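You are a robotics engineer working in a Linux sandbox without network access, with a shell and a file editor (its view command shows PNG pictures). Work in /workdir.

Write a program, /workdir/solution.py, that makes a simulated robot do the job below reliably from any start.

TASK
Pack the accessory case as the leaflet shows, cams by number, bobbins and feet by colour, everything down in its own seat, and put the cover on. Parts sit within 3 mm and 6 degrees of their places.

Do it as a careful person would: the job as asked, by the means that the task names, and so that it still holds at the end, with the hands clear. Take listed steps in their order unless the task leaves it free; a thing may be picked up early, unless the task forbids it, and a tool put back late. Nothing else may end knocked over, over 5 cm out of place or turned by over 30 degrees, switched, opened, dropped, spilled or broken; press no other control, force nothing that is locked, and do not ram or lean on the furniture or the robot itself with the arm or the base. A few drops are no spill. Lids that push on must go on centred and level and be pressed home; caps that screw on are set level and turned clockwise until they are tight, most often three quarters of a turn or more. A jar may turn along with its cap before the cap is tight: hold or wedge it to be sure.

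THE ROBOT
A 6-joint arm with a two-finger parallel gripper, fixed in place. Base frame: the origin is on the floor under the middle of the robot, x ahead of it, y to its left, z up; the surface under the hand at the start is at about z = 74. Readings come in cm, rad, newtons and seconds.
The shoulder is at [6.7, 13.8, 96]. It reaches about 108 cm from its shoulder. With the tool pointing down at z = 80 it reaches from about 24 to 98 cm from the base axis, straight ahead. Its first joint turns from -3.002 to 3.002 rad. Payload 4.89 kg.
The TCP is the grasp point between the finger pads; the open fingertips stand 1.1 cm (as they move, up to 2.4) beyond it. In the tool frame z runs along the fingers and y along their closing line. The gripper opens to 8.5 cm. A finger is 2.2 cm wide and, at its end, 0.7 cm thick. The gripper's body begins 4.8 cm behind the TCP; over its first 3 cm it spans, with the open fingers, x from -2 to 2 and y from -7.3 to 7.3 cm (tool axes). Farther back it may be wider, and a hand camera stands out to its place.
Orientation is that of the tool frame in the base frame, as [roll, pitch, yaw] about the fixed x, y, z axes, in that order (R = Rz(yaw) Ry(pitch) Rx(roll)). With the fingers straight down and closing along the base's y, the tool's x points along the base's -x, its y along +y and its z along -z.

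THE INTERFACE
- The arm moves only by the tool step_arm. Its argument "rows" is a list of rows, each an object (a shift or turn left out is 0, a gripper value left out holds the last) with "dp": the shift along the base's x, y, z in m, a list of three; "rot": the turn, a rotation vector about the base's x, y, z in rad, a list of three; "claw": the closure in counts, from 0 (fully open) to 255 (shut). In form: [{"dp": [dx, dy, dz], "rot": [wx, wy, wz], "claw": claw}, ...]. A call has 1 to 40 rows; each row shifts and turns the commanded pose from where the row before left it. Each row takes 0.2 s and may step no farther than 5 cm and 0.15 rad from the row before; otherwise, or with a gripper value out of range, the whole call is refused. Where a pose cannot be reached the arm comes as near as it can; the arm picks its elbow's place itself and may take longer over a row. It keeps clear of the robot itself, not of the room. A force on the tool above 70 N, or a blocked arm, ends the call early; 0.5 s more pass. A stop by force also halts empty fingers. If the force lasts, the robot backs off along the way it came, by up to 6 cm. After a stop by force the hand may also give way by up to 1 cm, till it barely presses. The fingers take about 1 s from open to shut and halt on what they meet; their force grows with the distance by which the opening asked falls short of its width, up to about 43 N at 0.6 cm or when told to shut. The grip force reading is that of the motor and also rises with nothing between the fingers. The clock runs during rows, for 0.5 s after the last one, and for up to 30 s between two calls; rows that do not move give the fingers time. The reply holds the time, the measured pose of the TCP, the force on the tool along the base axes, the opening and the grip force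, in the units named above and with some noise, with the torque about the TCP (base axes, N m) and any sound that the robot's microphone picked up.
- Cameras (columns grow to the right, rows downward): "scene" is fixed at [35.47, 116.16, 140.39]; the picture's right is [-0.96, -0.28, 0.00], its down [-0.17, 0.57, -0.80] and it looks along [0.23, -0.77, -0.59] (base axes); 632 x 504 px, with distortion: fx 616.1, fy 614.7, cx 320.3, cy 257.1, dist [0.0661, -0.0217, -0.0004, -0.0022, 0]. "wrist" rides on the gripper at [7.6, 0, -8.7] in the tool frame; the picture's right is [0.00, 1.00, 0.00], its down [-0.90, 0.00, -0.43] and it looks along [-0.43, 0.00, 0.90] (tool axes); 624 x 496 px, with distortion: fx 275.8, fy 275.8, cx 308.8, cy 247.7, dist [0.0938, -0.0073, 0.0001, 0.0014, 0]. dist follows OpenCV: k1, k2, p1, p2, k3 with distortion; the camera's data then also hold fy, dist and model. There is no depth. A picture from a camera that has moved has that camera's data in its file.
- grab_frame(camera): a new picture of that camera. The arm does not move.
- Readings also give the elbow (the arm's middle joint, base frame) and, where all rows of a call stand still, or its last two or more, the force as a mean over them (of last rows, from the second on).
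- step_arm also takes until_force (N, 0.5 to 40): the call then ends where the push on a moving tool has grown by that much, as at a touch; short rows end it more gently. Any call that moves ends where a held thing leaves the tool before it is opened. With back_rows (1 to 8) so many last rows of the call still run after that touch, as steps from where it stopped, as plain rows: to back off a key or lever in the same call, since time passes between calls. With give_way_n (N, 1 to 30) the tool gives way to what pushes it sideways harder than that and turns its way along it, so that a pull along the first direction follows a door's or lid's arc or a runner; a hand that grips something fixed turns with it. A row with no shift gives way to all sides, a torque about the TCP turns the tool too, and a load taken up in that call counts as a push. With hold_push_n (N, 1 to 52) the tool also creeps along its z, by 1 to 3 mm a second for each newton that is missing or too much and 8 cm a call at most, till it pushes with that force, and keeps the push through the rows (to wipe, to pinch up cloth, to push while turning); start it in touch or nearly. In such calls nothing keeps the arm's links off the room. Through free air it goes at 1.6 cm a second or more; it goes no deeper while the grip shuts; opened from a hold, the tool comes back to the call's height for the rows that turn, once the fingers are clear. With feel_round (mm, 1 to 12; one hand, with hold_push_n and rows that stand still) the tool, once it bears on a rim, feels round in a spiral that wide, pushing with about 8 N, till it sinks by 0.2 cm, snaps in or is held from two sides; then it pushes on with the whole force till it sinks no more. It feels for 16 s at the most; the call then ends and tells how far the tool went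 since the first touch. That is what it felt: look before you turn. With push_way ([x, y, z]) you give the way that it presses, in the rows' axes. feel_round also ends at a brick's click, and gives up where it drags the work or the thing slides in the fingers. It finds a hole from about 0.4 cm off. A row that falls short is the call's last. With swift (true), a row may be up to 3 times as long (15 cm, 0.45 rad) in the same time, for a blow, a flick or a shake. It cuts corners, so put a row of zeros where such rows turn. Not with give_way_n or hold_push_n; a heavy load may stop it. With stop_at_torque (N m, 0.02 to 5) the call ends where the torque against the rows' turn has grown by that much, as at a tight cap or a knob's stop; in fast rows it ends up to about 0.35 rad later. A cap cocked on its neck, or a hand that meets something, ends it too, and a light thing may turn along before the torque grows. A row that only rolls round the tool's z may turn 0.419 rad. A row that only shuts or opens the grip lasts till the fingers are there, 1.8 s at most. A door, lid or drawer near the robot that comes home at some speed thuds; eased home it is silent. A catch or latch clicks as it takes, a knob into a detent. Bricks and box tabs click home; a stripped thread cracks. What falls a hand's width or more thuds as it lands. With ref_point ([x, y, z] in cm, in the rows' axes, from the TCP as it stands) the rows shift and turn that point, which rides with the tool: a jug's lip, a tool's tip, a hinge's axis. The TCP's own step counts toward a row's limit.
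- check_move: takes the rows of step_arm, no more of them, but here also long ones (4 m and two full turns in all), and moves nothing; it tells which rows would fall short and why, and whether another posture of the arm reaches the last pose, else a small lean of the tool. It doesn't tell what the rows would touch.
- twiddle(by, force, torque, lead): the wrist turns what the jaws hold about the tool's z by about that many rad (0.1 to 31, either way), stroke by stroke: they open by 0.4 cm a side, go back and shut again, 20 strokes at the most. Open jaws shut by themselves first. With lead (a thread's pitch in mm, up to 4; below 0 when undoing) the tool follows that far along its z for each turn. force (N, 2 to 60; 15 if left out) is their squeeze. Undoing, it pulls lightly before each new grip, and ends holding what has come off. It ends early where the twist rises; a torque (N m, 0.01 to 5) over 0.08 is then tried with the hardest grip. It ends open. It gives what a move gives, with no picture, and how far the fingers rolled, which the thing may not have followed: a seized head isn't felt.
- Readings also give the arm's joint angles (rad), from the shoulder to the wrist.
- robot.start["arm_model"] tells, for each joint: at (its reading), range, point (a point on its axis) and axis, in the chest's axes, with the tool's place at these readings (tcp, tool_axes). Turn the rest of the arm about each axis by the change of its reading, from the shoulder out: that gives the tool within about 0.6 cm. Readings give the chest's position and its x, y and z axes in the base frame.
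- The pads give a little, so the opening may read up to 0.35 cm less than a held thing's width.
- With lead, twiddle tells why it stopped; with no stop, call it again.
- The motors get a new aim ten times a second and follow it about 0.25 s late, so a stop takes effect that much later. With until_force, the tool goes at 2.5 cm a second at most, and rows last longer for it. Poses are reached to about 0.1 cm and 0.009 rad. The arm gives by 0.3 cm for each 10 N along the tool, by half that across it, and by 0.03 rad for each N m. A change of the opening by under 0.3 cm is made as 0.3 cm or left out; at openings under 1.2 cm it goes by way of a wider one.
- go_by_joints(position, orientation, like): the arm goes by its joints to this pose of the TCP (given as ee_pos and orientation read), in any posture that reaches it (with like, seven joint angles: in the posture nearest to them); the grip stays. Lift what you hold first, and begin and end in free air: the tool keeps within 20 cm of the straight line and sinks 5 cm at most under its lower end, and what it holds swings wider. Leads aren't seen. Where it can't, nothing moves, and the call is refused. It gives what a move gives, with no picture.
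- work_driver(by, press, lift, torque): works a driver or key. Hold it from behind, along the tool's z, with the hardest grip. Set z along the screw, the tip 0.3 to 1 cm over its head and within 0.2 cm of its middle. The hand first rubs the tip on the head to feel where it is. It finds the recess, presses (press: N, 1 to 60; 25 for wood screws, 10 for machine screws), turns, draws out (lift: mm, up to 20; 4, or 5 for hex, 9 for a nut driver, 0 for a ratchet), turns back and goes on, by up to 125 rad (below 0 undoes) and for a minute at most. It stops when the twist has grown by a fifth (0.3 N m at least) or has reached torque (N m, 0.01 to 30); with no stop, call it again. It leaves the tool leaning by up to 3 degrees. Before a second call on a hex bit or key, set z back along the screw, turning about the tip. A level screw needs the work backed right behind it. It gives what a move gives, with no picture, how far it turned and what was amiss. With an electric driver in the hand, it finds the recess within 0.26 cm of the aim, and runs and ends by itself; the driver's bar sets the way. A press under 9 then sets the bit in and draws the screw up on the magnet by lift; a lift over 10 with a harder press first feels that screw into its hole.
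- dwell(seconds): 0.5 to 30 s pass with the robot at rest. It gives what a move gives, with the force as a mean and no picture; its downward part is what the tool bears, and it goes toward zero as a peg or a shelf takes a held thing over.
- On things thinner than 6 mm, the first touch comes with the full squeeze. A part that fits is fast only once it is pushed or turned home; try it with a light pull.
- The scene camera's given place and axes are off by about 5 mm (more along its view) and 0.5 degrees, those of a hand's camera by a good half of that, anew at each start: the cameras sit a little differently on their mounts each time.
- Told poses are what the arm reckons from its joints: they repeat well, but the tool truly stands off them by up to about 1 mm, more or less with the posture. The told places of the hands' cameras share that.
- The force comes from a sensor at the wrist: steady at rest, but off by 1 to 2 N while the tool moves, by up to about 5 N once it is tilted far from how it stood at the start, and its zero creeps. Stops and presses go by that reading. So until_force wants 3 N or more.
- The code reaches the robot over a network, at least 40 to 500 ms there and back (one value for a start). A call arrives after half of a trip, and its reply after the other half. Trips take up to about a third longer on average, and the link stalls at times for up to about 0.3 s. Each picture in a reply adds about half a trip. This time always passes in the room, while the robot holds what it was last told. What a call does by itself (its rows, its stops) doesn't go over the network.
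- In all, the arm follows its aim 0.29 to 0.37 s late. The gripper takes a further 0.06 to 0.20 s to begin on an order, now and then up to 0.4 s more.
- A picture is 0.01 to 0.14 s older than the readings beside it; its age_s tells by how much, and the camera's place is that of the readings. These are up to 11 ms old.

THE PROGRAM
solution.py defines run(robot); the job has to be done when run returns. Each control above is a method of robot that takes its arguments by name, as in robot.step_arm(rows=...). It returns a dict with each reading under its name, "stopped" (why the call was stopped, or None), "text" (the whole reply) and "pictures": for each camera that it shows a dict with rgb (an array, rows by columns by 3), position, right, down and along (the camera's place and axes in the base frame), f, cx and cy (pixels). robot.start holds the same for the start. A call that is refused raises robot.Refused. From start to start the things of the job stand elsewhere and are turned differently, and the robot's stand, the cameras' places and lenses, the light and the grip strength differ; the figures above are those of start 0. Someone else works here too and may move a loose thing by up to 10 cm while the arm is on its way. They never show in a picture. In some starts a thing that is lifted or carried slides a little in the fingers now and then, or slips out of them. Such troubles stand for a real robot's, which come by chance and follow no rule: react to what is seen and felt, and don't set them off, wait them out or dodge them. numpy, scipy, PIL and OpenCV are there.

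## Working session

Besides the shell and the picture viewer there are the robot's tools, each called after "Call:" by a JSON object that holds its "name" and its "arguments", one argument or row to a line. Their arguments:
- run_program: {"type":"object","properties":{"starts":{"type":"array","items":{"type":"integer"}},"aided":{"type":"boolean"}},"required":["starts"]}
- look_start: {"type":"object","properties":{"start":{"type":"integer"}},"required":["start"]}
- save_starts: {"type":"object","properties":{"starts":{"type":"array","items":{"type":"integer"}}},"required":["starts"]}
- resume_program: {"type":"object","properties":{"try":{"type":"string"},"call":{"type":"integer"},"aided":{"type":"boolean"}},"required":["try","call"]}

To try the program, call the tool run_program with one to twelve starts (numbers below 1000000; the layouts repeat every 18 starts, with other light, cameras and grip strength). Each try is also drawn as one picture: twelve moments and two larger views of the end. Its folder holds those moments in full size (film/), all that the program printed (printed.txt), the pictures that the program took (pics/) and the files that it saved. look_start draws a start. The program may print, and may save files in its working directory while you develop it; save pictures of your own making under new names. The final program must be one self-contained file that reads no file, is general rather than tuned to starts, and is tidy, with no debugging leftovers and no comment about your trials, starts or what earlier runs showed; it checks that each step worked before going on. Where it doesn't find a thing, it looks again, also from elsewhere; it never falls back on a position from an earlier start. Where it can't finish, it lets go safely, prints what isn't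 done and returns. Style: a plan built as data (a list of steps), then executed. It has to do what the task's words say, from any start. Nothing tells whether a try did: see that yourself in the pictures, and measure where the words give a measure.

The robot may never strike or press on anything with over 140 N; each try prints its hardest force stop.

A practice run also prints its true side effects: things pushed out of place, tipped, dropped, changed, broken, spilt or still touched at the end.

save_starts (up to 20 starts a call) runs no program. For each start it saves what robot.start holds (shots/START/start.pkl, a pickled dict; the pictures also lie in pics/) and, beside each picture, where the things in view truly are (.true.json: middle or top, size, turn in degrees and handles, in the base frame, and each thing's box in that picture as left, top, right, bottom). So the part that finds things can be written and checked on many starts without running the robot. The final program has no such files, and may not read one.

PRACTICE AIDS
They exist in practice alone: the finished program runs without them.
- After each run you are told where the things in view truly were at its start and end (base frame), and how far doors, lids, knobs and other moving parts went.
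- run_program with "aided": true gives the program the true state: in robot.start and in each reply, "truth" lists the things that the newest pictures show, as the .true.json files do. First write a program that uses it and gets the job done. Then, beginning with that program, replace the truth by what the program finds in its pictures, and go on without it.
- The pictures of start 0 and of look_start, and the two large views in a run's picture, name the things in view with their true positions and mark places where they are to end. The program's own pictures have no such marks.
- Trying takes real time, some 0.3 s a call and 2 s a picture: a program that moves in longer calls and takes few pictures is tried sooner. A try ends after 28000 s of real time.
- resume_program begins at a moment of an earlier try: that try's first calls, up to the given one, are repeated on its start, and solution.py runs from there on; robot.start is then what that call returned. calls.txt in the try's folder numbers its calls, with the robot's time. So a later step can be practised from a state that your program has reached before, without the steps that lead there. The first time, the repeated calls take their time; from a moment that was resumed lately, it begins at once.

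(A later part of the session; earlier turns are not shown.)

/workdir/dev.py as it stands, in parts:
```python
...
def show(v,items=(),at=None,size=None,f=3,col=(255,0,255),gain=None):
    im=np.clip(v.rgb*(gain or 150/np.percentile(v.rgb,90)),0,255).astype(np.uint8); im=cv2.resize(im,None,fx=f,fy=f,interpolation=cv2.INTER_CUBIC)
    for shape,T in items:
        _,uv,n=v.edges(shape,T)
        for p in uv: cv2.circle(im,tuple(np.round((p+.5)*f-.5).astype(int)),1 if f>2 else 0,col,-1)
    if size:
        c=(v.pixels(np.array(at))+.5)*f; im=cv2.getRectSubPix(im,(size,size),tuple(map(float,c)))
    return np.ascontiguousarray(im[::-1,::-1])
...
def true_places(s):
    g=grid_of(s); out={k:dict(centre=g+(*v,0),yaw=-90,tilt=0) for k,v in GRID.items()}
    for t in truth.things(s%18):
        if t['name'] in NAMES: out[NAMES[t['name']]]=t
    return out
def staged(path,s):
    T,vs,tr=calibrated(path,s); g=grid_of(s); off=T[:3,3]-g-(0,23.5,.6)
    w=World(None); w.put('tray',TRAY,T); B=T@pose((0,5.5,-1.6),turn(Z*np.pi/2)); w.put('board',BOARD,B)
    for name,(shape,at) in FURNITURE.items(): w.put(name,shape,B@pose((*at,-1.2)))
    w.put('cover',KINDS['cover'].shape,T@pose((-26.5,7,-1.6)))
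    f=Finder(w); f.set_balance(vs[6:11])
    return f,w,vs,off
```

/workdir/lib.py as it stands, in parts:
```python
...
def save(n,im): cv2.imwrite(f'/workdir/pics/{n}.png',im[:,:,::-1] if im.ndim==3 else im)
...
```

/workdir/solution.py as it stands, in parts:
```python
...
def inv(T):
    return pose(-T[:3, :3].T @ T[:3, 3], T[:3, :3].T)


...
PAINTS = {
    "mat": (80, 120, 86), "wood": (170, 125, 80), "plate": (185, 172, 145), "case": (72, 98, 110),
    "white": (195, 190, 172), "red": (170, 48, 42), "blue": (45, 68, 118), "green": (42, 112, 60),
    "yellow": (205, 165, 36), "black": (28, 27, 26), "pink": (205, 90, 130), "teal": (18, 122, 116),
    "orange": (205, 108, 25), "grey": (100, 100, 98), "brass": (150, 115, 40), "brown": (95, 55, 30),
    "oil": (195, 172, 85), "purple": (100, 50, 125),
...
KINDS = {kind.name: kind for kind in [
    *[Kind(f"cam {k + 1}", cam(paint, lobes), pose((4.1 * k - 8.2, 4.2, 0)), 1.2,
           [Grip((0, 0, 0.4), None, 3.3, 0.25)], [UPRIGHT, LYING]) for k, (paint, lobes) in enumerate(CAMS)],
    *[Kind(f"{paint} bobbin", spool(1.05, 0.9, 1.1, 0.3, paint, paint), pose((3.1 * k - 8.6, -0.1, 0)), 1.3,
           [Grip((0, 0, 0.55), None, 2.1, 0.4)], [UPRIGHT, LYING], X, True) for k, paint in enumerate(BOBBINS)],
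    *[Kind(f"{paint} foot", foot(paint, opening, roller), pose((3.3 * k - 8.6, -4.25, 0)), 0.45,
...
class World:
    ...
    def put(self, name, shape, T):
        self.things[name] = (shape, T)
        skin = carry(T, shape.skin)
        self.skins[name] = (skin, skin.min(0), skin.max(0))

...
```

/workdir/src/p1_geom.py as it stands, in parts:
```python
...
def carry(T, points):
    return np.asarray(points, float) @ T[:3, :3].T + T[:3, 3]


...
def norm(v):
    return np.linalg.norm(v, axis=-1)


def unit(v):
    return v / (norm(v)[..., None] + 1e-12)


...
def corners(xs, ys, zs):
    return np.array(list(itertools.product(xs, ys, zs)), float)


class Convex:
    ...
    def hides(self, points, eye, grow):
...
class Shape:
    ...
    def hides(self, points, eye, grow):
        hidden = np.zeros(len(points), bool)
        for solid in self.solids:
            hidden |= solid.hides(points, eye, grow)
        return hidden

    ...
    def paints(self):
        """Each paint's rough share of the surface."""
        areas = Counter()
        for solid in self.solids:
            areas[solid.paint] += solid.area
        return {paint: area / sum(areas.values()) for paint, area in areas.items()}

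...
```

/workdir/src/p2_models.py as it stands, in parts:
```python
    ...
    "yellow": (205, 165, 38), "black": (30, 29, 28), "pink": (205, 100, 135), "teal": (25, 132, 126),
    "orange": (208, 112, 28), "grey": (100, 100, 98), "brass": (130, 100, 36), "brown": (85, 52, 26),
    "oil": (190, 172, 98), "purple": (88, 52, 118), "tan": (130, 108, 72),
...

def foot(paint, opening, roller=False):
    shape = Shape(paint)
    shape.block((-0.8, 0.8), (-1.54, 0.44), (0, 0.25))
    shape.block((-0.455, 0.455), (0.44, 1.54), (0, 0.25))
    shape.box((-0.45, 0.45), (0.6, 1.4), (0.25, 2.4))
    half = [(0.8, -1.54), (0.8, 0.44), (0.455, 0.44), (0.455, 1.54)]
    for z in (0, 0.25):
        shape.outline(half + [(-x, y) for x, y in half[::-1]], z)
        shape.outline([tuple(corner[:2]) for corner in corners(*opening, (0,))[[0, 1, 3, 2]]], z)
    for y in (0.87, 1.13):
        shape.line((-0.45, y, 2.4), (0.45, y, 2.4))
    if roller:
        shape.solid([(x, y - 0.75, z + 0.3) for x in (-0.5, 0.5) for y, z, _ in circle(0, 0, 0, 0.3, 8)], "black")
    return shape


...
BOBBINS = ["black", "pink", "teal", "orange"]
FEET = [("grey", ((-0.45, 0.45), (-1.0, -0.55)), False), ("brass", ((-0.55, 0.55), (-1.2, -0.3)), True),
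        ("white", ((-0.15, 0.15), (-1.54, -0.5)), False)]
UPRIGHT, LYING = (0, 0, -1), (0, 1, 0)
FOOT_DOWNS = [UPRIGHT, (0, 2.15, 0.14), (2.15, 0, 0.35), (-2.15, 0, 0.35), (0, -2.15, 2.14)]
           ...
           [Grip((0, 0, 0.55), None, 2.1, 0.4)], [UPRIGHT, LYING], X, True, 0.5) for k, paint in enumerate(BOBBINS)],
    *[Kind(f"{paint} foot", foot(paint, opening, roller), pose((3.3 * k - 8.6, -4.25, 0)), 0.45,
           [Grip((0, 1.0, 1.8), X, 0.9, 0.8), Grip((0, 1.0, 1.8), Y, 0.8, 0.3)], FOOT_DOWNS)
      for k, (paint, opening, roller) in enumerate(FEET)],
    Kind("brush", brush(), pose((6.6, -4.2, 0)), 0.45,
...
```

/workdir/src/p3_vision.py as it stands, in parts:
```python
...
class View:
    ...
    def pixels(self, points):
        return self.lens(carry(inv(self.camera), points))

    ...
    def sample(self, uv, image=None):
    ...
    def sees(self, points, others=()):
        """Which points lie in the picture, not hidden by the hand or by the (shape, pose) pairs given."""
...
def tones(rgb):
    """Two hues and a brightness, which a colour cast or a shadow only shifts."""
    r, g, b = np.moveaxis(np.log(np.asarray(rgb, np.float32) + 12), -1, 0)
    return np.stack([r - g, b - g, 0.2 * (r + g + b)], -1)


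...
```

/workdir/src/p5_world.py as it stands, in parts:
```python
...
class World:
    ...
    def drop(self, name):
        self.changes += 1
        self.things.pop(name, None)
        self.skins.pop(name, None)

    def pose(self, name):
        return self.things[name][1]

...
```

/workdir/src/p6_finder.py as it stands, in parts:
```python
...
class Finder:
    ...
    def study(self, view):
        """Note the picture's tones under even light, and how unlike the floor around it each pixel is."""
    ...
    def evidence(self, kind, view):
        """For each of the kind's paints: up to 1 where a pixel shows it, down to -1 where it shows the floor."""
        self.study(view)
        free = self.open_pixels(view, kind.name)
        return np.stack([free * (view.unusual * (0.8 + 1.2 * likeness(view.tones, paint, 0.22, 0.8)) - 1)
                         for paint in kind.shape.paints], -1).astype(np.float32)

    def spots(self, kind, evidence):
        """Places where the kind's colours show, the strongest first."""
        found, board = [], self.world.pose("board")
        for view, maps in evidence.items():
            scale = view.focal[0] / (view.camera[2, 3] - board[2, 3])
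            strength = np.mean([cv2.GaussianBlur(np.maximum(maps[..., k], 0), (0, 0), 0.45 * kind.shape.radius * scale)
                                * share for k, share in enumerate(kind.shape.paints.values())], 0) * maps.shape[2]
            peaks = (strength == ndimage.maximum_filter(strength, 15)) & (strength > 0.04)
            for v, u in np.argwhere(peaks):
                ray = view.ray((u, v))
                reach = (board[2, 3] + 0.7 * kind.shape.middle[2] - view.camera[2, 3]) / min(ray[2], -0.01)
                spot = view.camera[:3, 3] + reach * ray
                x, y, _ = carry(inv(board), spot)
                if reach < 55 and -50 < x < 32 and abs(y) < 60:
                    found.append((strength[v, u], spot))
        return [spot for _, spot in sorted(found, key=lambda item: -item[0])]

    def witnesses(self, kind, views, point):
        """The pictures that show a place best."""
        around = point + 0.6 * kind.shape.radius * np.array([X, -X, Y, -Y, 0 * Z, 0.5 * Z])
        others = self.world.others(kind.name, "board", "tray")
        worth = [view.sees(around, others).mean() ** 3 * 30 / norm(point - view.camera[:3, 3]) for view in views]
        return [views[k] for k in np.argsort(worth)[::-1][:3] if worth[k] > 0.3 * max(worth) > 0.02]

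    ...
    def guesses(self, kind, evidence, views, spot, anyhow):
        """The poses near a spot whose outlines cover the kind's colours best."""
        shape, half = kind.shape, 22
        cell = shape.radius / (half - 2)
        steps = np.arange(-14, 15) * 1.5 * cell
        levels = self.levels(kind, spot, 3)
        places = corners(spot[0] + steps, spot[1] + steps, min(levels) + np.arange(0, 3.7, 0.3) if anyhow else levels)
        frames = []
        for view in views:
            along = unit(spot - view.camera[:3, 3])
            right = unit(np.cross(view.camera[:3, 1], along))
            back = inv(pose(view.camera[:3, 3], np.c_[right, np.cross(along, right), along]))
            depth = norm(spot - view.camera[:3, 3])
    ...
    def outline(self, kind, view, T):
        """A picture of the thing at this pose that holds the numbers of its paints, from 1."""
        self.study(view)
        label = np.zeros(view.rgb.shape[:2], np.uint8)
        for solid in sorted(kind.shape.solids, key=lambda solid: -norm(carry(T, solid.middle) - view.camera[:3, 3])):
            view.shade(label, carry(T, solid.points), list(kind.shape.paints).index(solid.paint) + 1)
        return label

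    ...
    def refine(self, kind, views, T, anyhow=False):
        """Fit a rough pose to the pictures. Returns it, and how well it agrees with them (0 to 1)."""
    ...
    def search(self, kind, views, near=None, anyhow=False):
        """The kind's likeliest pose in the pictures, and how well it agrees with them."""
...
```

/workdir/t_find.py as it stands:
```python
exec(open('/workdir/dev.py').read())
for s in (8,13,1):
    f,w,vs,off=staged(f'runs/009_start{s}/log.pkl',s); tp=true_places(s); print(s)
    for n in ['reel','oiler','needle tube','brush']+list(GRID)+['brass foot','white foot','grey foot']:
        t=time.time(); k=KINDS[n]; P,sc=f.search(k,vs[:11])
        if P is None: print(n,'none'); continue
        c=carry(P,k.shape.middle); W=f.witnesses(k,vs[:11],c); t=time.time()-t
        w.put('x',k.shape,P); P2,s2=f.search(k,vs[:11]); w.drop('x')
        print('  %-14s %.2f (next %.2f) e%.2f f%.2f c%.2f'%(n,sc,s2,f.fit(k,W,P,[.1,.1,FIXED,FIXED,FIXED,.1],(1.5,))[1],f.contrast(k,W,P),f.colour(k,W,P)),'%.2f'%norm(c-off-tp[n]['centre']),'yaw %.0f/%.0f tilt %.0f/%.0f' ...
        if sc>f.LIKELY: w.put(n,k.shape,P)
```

View /workdir/pics/t.png

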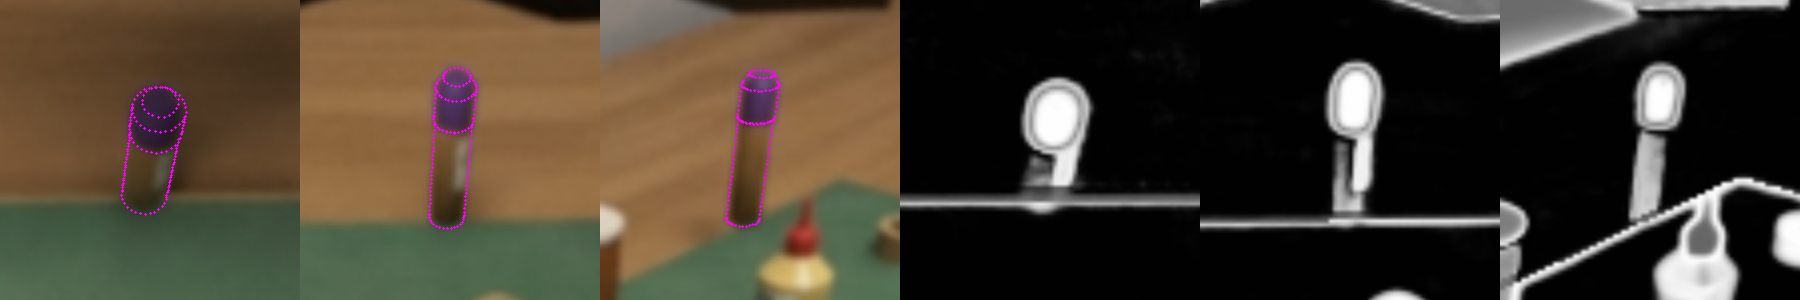

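```bash
cd /workdir && python - <<'EOF'
import re
p='src/p6_finder.py'; s=open(p).read()
old=s[s.index("            strength = np.mean([cv2"):s.index("            for v, u in np.argwhere(peaks)")]
new='''            blurred = cv2.GaussianBlur(np.maximum(maps, 0), (0, 0), 0.45 * kind.shape.radius * scale)
            strength = np.exp(np.average(np.log(np.atleast_3d(blurred) + 0.005), -1, weights))
            peaks = (strength == ndimage.maximum_filter(strength, 15)) & (strength > 0.025)
'''
s=s.replace(old,new)
s=s.replace('''        found, board = [], self.world.pose("board")
        for view, maps in evidence.items():''','''        found, board = [], self.world.pose("board")
        weights = np.sqrt(list(kind.shape.paints.values()))
        for view, maps in evidence.items():''')
s=s.replace("steps = np.arange(-14, 15) * 1.5 * cell","steps = np.arange(-19, 20) * 1.5 * cell")
open(p,'w').write(s)
EOF
python t_find.py
```

```text
8
  reel           0.84 (next 0.00) e0.84 f0.97 c0.95 0.00 yaw -0/41 tilt 0/0 1.5s
  oiler          0.46 (next 0.22) e0.59 f0.61 c0.76 0.04 yaw 0/157 tilt 0/0 1.4s
  needle tube    0.69 (next 0.00) e0.72 f0.91 c0.85 0.04 yaw 0/-95 tilt 0/0 0.8s
  brush          0.58 (next 0.05) e0.73 f0.88 c0.63 0.07 yaw 73/74 tilt 90/90 2.1s
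  cam 1          0.80 (next 0.65) e0.79 f0.94 c0.97 0.03 yaw -90/-90 tilt 0/0 0.8s
  cam 2          0.76 (next 0.00) e0.74 f0.96 c0.95 0.04 yaw -89/-90 tilt 0/0 0.6s
  cam 3          0.57 (next 0.00) e0.79 f0.96 c0.91 0.02 yaw -90/-90 tilt 0/0 0.6s
  cam 4          0.72 (next 0.00) e0.71 f0.89 c0.98 0.06 yaw -89/-90 tilt 0/0 0.6s
  cam 5          0.78 (next 0.00) e0.76 f0.98 c1.00 0.03 yaw -90/-90 tilt 0/0 0.6s
  black bobbin   0.67 (next 0.17) e0.76 f0.74 c0.93 0.08 yaw 0/-90 tilt 0/0 0.6s
  pink bobbin    0.87 (next 0.00) e0.86 f0.93 c1.00 0.06 yaw -0/-90 tilt 0/0 0.6s
  teal bobbin    0.61 (next 0.00) e0.86 f0.97 c0.98 0.05 yaw 0/-90 tilt 0/0 0.6s
  orange bobbin  0.77 (next 0.22) e0.83 f0.96 c0.83 0.06 yaw -0/-90 tilt 0/0 1.0s
  brass foot     0.33 (next 0.26) e0.74 f0.84 c0.19 0.04 yaw 1/1 tilt 0/0 4.3s
  white foot     0.76 (next 0.65) e0.76 f0.88 c0.98 0.03 yaw -179/-177 tilt 0/0 1.2s
  grey foot      0.62 (next 0.36) e0.69 f0.79 c0.75 0.05 yaw -173/-174 tilt 0/0 0.9s
13
  reel           0.79 (next 0.00) e0.74 f0.98 c0.99 0.08 yaw 0/-54 tilt 0/0 1.6s
  oiler          0.67 (next 0.00) e0.66 f0.89 c0.92 0.07 yaw 0/-178 tilt 0/0 1.0s
  needle tube    0.63 (next 0.18) e0.60 f0.88 c0.96 0.06 yaw 0/-90 tilt 0/0 0.9s
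  brush          0.53 (next 0.00) e0.57 f0.85 c0.76 0.06 yaw 12/13 tilt 0/0 2.0s
  cam 1          0.67 (next 0.27) e0.62 f0.91 c1.00 0.02 yaw -89/-90 tilt 0/0 0.6s
  cam 2          0.62 (next 0.00) e0.70 f0.96 c0.97 0.05 yaw -89/-90 tilt 0/0 0.6s
  cam 3          0.71 (next 0.00) e0.69 f0.94 c0.93 0.03 yaw -89/-90 tilt 0/0 0.6s
  cam 4          0.64 (next 0.00) e0.62 f0.86 c0.99 0.05 yaw -90/-90 tilt 0/0 0.6s
  cam 5          0.67 (next 0.00) e0.61 f0.95 c1.00 0.03 yaw -90/-90 tilt 0/0 0.6s
  black bobbin   0.72 (next 0.00) e0.74 f0.82 c0.98 0.07 yaw 0/-90 tilt 0/0 0.6s
  pink bobbin    0.83 (next 0.00) e0.83 f0.93 c0.99 0.08 yaw -0/-90 tilt 0/0 0.6s
  teal bobbin    0.79 (next 0.00) e0.75 f0.97 c0.99 0.07 yaw 0/-90 tilt 0/0 1.0s
  orange bobbin  0.72 (next 0.00) e0.76 f0.95 c0.83 0.07 yaw -0/-90 tilt 0/0 0.7s
  brass foot     0.61 (next 0.24) e0.68 f0.93 c0.72 0.14 yaw -90/-90 tilt 0/0 2.5s
  white foot     0.68 (next 0.44) e0.65 f0.91 c0.96 0.07 yaw 134/137 tilt 0/0 1.3s
  grey foot      0.54 (next 0.20) e0.57 f0.71 c0.94 0.03 yaw 94/94 tilt 0/0 0.9s
1
  reel           0.82 (next 0.26) e0.81 f0.94 c0.99 0.04 yaw -0/41 tilt 0/0 1.5s
  oiler          0.74 (next 0.15) e0.75 f0.92 c0.92 0.03 yaw -0/150 tilt 0/0 1.0s
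  needle tube    0.64 (next 0.22) e0.72 f0.72 c0.94 0.05 yaw 0/-11 tilt 0/0 0.7s
  brush          0.66 (next 0.10) e0.74 f0.86 c0.81 0.02 yaw -93/-93 tilt 0/0 2.1s
  cam 1          0.78 (next 0.44) e0.75 f0.92 c0.99 0.01 yaw -94/-90 tilt 0/0 0.8s
  cam 2          0.69 (next 0.00) e0.68 f0.92 c0.92 0.04 yaw -90/-90 tilt 0/0 0.5s
  cam 3          0.77 (next 0.00) e0.77 f0.95 c0.94 0.03 yaw -89/-90 tilt 0/0 0.5s
  cam 4          0.68 (next 0.00) e0.66 f0.89 c0.99 0.03 yaw -90/-90 tilt 0/0 0.6s
  cam 5          0.75 (next 0.00) e0.72 f0.94 c1.00 0.06 yaw -90/-90 tilt 0/0 0.9s
  black bobbin   0.79 (next 0.00) e0.83 f0.83 c1.00 0.05 yaw 0/-90 tilt 0/0 0.6s
  pink bobbin    0.85 (next 0.00) e0.85 f0.94 c1.00 0.06 yaw -0/-90 tilt 0/0 0.6s
  teal bobbin    0.84 (next 0.00) e0.82 f0.95 c1.00 0.05 yaw 0/-90 tilt 0/0 0.9s
  orange bobbin  0.79 (next 0.22) e0.85 f0.96 c0.83 0.05 yaw -0/-90 tilt 0/0 0.7s
  brass foot     0.63 (next 0.23) e0.68 f0.86 c0.84 0.08 yaw 89/87 tilt 0/0 1.9s
  white foot     0.77 (next 0.66) e0.75 f0.91 c0.99 0.05 yaw -48/-48 tilt 0/0 1.3s
  grey foot      0.49 (next 0.32) e0.66 f0.66 c0.67 0.05 yaw 122/122 tilt 99/99 1.3s
```

```bash
cd /workdir && cat > t1.py <<'EOF'
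exec(open('/workdir/dev.py').read())
ims=[]
for s in (8,13,1):
  f,w,vs,off=staged(f'runs/009_start{s}/log.pkl',s); tp=true_places(s)
  for n in ('brass foot','grey foot','white foot'):
    k=KINDS[n]; c=np.array(tp[n]['centre'])+off
    P,sc=f.search(k,vs,near=c)
    W=f.witnesses(k,vs,c); out=[]
    for v in W:
        lab=f.outline(k,v,P); seen=v.tones[cv2.erode((lab==1).astype(np.uint8),np.ones((3,3)))>0]
        lit=seen[np.argsort(seen[:,2])[len(seen)*4//10:len(seen)*9//10]].mean(0); out.append(lit)
    print(s,n,'%.2f'%sc,'own',tones(PAINTS[n.split()[0]]),*out)
    ims.append(np.vstack([show(v,[],c,200,3) for v in W]))
lib.save('t',np.hstack(ims))
EOF
python t1.py
```

```text
8 brass foot 0.63 own [ 0.24 -0.85  2.71] [ 0.23 -0.6   2.72] [ 0.22 -0.52  2.89] [ 0.23 -0.56  2.76]
8 grey foot 0.68 own [ 0.   -0.02  2.83] [-0.06  0.05  3.21] [ 0.05 -0.04  2.97] [ 0.01 -0.    3.04]
8 white foot 0.79 own [ 0.01 -0.06  3.23] [-0.01  0.01  3.22] [-0.02 -0.01  3.1 ] [ 0.02 -0.05  3.25]
13 brass foot 0.63 own [ 0.24 -0.85  2.71] [ 0.21 -0.58  2.78] [ 0.21 -0.59  2.65] [ 0.19 -0.56  2.76]
13 grey foot 0.61 own [ 0.   -0.02  2.83] [-0.01 -0.02  3.04] [-0.04 -0.05  2.87] [-0.03 -0.01  2.88]
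13 white foot 0.65 own [ 0.01 -0.06  3.23] [ 0.03 -0.05  3.23] [ 0.07 -0.1   3.23] [ 0.03 -0.05  3.21]
1 brass foot 0.66 own [ 0.24 -0.85  2.71] [ 0.19 -0.5   2.76] [ 0.17 -0.5   2.84] [ 0.17 -0.55  2.59]
1 grey foot 0.62 own [ 0.   -0.02  2.83] [ 0.02 -0.02  3.1 ] [ 0.05 -0.06  2.89] [0.01 0.01 3.2 ]
1 white foot 0.81 own [ 0.01 -0.06  3.23] [ 0.03 -0.05  3.38] [ 0.05 -0.07  3.25] [ 0.03 -0.04  3.34]
```

View /workdir/pics/t.png

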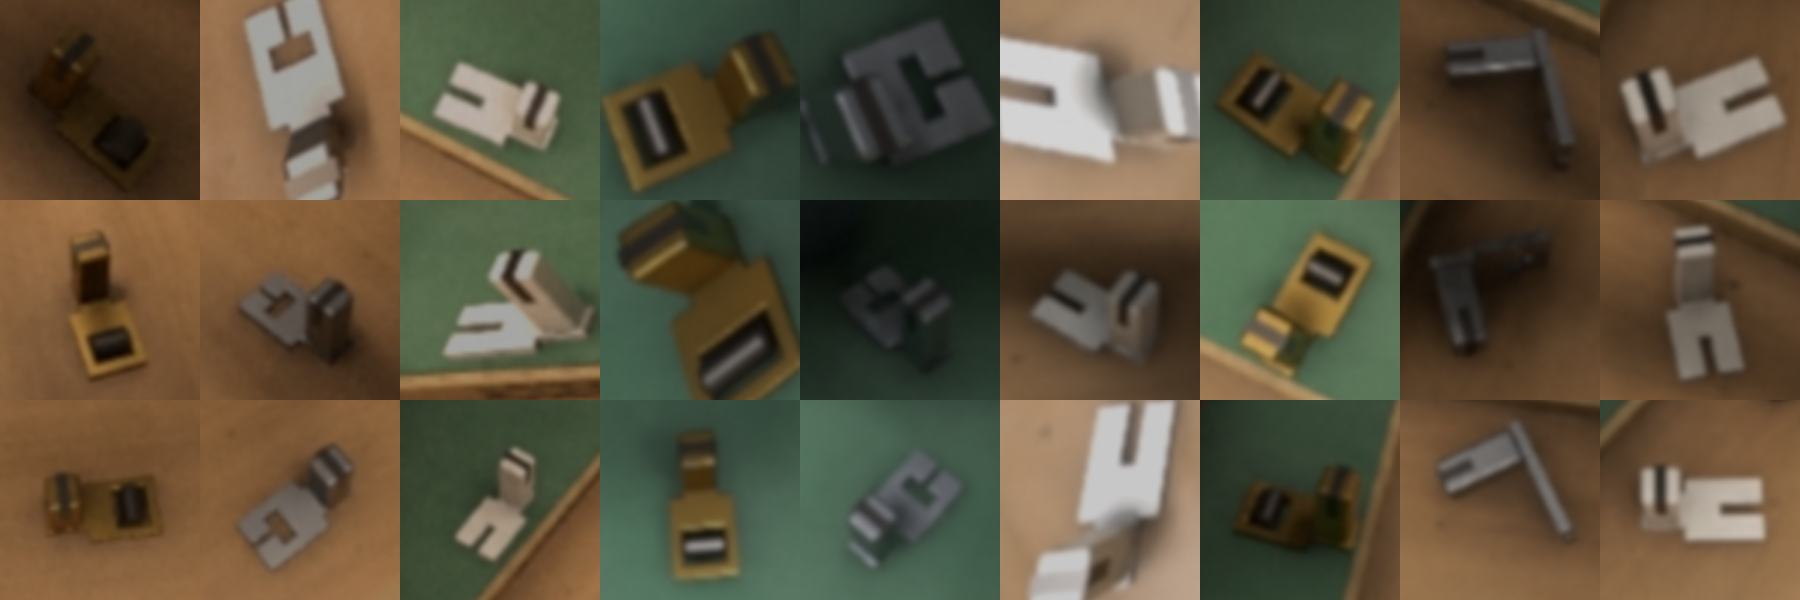

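```bash
cd /workdir && python - <<'EOF'
p='src/p2_models.py'; s=open(p).read()
s=s.replace('"brass": (130, 100, 36)','"brass": (126, 99, 48)').replace('"grey": (100, 100, 98)','"grey": (112, 112, 111)')
s=s.replace("def foot(paint, opening, roller=False):","def foot(paint, openings, roller):")
s=s.replace("        shape.outline([tuple(corner[:2]) for corner in corners(*opening, (0,))[[0, 1, 3, 2]]], z)",
"""        for x, y0, y1 in openings:
            shape.outline([(-x, y0), (x, y0), (x, y1), (-x, y1)], z)""")
old=s[s.index('FEET = ['):s.index('UPRIGHT, LYING =')]
s=s.replace(old,'''FEET = [("grey", [(0.45, -1.0, -0.55), (0.12, -1.54, -1.0)], False), ("brass", [(0.55, -1.2, -0.3)], True),
        ("white", [(0.15, -1.54, -0.5)], False)]
''')
s=s.replace("foot(paint, opening, roller), pose","foot(paint, openings, roller), pose").replace("for k, (paint, opening, roller) in enumerate(FEET)","for k, (paint, openings, roller) in enumerate(FEET)")
open(p,'w').write(s)
EOF
cat > t1.py <<'EOF'
exec(open('/workdir/dev.py').read())
ims=[]
for s in (8,13,1):
  f,w,vs,off=staged(f'runs/009_start{s}/log.pkl',s); tp=true_places(s)
  feet=('brass foot','grey foot','white foot')
  for n in feet:
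    k=KINDS[n]; c=np.array(tp[n]['centre'])+off
    for V in (vs[:11],vs):
        P,sc=f.search(k,V,near=c)
        W=f.witnesses(k,V,c)
        print(s,n,len(V),'%.2f'%sc,['%s %.2f e%.2f'%(m[:5],f.refine(KINDS[m],W,P)[1],f.fit(KINDS[m],W,P,[.1,.1,FIXED,FIXED,FIXED,.1],(1.5,))[1]) for m in feet])
  for n in ('reel','cam 1','white foot'):
    k=KINDS[n]; P,sc=f.search(k,vs[:11]); w.put(n,k.shape,P)
    w.put('x',k.shape,P); P2,s2=f.search(k,vs[:11]); w.drop('x')
    if s2>.3:
        c=carry(P2,k.shape.middle); W=f.witnesses(k,vs[:11],c); print(n,s2,c,carry(P,k.shape.middle)); ims.append(show(W[0],[(k.shape,P2)],c,240,4))
lib.save('t',np.hstack(ims))
EOF
python t1.py
```

```text
8 brass foot 11 0.49 ['brass 0.47 e0.74', 'grey  0.30 e0.69', 'white 0.39 e0.71']
8 brass foot 19 0.65 ['brass 0.65 e0.73', 'grey  0.04 e0.67', 'white 0.05 e0.68']
8 grey foot 11 0.62 ['brass 0.22 e0.66', 'grey  0.62 e0.69', 'white 0.66 e0.69']
8 grey foot 19 0.71 ['brass 0.19 e0.69', 'grey  0.71 e0.75', 'white 0.73 e0.75']
8 white foot 11 0.76 ['brass 0.21 e0.70', 'grey  0.64 e0.72', 'white 0.76 e0.76']
8 white foot 19 0.79 ['brass 0.09 e0.69', 'grey  0.63 e0.72', 'white 0.79 e0.79']
cam 1 0.43510222 [50.75 71.91 76.8 ] [65.94 15.42 76.16]
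white foot 0.6508974 [43.05 46.79 75.16] [50.95 72.16 76.36]
13 brass foot 11 0.60 ['brass 0.64 e0.60', 'grey  0.07 e0.61', 'white 0.03 e0.60']
13 brass foot 19 0.64 ['brass 0.64 e0.67', 'grey  0.05 e0.61', 'white 0.05 e0.62']
13 grey foot 11 0.54 ['brass 0.12 e0.53', 'grey  0.54 e0.57', 'white 0.42 e0.57']
13 grey foot 19 0.61 ['brass 0.14 e0.55', 'grey  0.61 e0.61', 'white 0.59 e0.60']
13 white foot 11 0.68 ['brass 0.16 e0.58', 'grey  0.48 e0.59', 'white 0.68 e0.65']
13 white foot 19 0.65 ['brass 0.09 e0.54', 'grey  0.43 e0.57', 'white 0.65 e0.63']
white foot 0.4171926 [76.5  40.67 76.4 ] [64.61 40.55 75.2 ]
1 brass foot 11 0.62 ['brass 0.62 e0.67', 'grey  0.09 e0.65', 'white 0.08 e0.64']
1 brass foot 19 0.68 ['brass 0.68 e0.72', 'grey  0.08 e0.65', 'white 0.09 e0.67']
1 grey foot 11 0.52 ['brass 0.30 e0.63', 'grey  0.52 e0.66', 'white 0.55 e0.68']
1 grey foot 19 0.64 ['brass 0.16 e0.71', 'grey  0.64 e0.70', 'white 0.69 e0.71']
1 white foot 11 0.77 ['brass 0.07 e0.66', 'grey  0.44 e0.69', 'white 0.77 e0.75']
1 white foot 19 0.81 ['brass 0.07 e0.66', 'grey  0.40 e0.69', 'white 0.79 e0.76']
cam 1 0.3213497 [61.6  31.05 75.7 ] [80.91 -4.43 76.26]
white foot 0.6633403 [61.74 25.85 74.7 ] [61.47 31.04 75.26]
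```

View /workdir/pics/t.png

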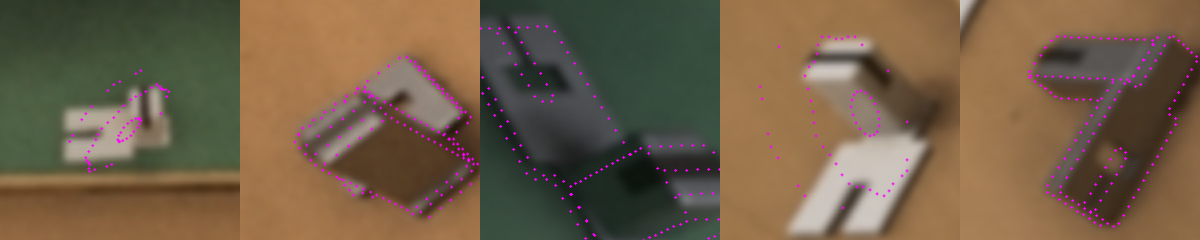

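```bash
cd /workdir && cat > t1.py <<'EOF'
exec(open('/workdir/dev.py').read())
for s in (8,13,1):
  f,w,vs,off=staged(f'runs/009_start{s}/log.pkl',s); tp=true_places(s)
  for n in ('grey foot','white foot'):
    k=KINDS[n]; c=np.array(tp[n]['centre'])+off
    P,sc=f.search(k,vs,near=c); print(s,n)
    for i,v in enumerate(vs):
        if v.sees(carry(P,k.shape.vertices)).mean()<.9: continue
        lab=f.outline(k,v,P); seen=v.tones[cv2.erode((lab==1).astype(np.uint8),np.ones((3,3)))>0]
        if len(seen)>8: print('   ',i,'%3.0f'%norm(c-v.camera[:3,3]),np.percentile(seen[:,2],[10,25,50,75,90]),'mean %.2f'%seen[:,2].mean())
EOF
python t1.py
```

```text
8 grey foot
    1  33 [2.79 2.9  3.06 3.12 3.13] mean 3.00
    2  39 [2.6  2.7  2.91 2.96 2.99] mean 2.84
    6  29 [2.56 2.74 3.09 3.22 3.24] mean 2.98
    9  27 [2.67 2.7  2.76 3.03 3.11] mean 2.83
    10  33 [2.57 2.63 2.82 3.07 3.12] mean 2.83
    11  22 [2.56 2.65 2.87 3.04 3.08] mean 2.84
    12  22 [2.67 2.83 3.01 3.06 3.09] mean 2.94
    13  26 [2.62 2.64 2.73 2.95 3.01] mean 2.78
    14  22 [2.69 2.8  3.02 3.09 3.12] mean 2.95
    17  22 [2.65 2.74 2.84 2.96 2.98] mean 2.83
    18  21 [2.76 3.   3.2  3.23 3.24] mean 3.09
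8 white foot
    2  33 [2.99 3.09 3.23 3.27 3.28] mean 3.17
    9  47 [2.76 2.82 2.88 3.02 3.15] mean 2.92
    15  28 [2.97 3.04 3.21 3.29 3.31] mean 3.16
    16  22 [2.87 3.09 3.21 3.23 3.24] mean 3.13
    17  28 [2.75 2.86 3.03 3.16 3.18] mean 2.99
    18  30 [2.78 2.83 2.94 3.12 3.18] mean 2.97
13 grey foot
    3  25 [2.51 2.56 2.74 2.93 3.  ] mean 2.74
    8  28 [2.47 2.53 2.7  2.85 2.93] mean 2.69
    10  32 [2.48 2.52 2.67 2.77 2.83] mean 2.65
    11  20 [2.6  2.68 2.8  2.92 2.99] mean 2.80
    12  20 [2.61 2.7  2.83 2.92 2.95] mean 2.80
    13  18 [2.67 2.72 2.98 3.08 3.14] mean 2.92
    14  24 [2.46 2.53 2.67 2.8  2.88] mean 2.66
    15  28 [2.51 2.52 2.59 2.68 2.75] mean 2.61
    16  29 [2.55 2.58 2.74 2.87 2.91] mean 2.73
    18  29 [2.43 2.5  2.63 2.76 2.82] mean 2.62
13 white foot
    1  35 [2.92 3.01 3.13 3.27 3.3 ] mean 3.12
    2  34 [2.96 3.01 3.21 3.3  3.33] mean 3.16
    9  32 [2.73 2.84 3.03 3.2  3.28] mean 3.01
    11  19 [2.9  3.01 3.2  3.25 3.28] mean 3.13
    12  23 [2.77 2.97 3.19 3.22 3.23] mean 3.08
    14  24 [2.89 2.94 3.18 3.28 3.3 ] mean 3.12
    15  20 [2.93 3.06 3.2  3.24 3.31] mean 3.15
    16  26 [2.96 3.08 3.24 3.29 3.32] mean 3.18
1 grey foot
    1  33 [2.87 2.97 3.09 3.13 3.17] mean 3.04
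    2  40 [2.61 2.75 2.99 3.16 3.2 ] mean 2.94
    6  27 [2.61 2.69 3.   3.2  3.26] mean 2.95
    9  25 [2.61 2.68 2.73 2.9  2.95] mean 2.77
    10  29 [2.6  2.64 2.72 2.93 2.99] mean 2.77
    11  21 [2.59 2.71 2.84 2.91 3.  ] mean 2.82
    12  21 [2.83 3.01 3.18 3.22 3.24] mean 3.10
    13  37 [2.54 2.59 2.75 2.99 3.08] mean 2.78
    15  20 [2.66 2.76 3.05 3.14 3.19] mean 2.97
    16  23 [2.73 2.85 3.08 3.23 3.25] mean 3.03
1 white foot
    1  33 [3.05 3.13 3.3  3.33 3.34] mean 3.23
    2  37 [2.89 3.03 3.25 3.35 3.37] mean 3.18
    9  28 [2.74 2.87 3.11 3.31 3.33] mean 3.08
    11  18 [2.99 3.18 3.37 3.4  3.43] mean 3.28
    12  21 [3.04 3.14 3.32 3.35 3.37] mean 3.25
    13  33 [2.78 2.87 3.03 3.28 3.36] mean 3.06
    14  26 [2.83 2.96 3.2  3.35 3.36] mean 3.14
    15  21 [2.99 3.09 3.22 3.27 3.3 ] mean 3.17
    16  21 [3.05 3.14 3.33 3.35 3.37] mean 3.25
    17  29 [2.8  2.89 3.07 3.31 3.36] mean 3.09
```

```bash
cd /workdir && cat > t1.py <<'EOF'
exec(open('/workdir/dev.py').read())
for s in (8,13,1):
  f,w,vs,off=staged(f'runs/009_start{s}/log.pkl',s); tp=true_places(s)
  for n in ('grey foot','white foot'):
    k=KINDS[n]; c=np.array(tp[n]['centre'])+off
    P,sc=f.search(k,vs,near=c); out=[]
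    for i,v in enumerate(vs):
        eye=carry(inv(P),v.camera[:3,3]); z=0.26 if eye[2]>0 else -.01
        pts=corners((-.33,.33),(-1.28,-.78,-.25),(z,))
        ok=v.sees(carry(P,pts))&~k.shape.hides(pts,eye,-.01)
        if not ok.all(): continue
        f.study(v); t=v.sample(v.pixels(carry(P,pts)),v.tones).reshape(2,3,3)
        d=norm(t[:,1]-(t[:,0]+t[:,2])/2).mean()
        out.append('%d/%.0f:%.2f'%(norm(eye),np.degrees(np.arccos(abs(unit(eye)[2]))),d))
    print(s,n,*out)
EOF
python t1.py
```

```text
8 grey foot 33/16:0.25 39/35:0.24 30/33:0.59 22/32:0.43 22/16:0.33 23/19:0.46 22/35:0.27 21/9:0.48
8 white foot 33/23:0.02 28/32:0.01 22/15:0.01 28/51:0.01
13 grey foot 26/34:0.33 28/35:0.13 32/45:0.05 21/16:0.20 19/17:0.55 25/35:0.22 30/48:0.31
13 white foot 34/27:0.01 32/52:0.01 20/20:0.00 23/22:0.00 25/29:0.00 21/31:0.01 27/16:0.01
1 grey foot 32/83:0.05 40/59:0.28 26/71:0.13 19/89:0.02 24/49:0.21 28/47:0.11 21/63:0.16 20/89:0.04 38/50:0.08 20/81:0.15 23/70:0.15 34/54:0.10
1 white foot 34/25:0.01 37/34:0.01 28/46:0.02 18/21:0.01 21/22:0.01 33/54:0.03 27/35:0.00 21/32:0.01 21/16:0.01
```

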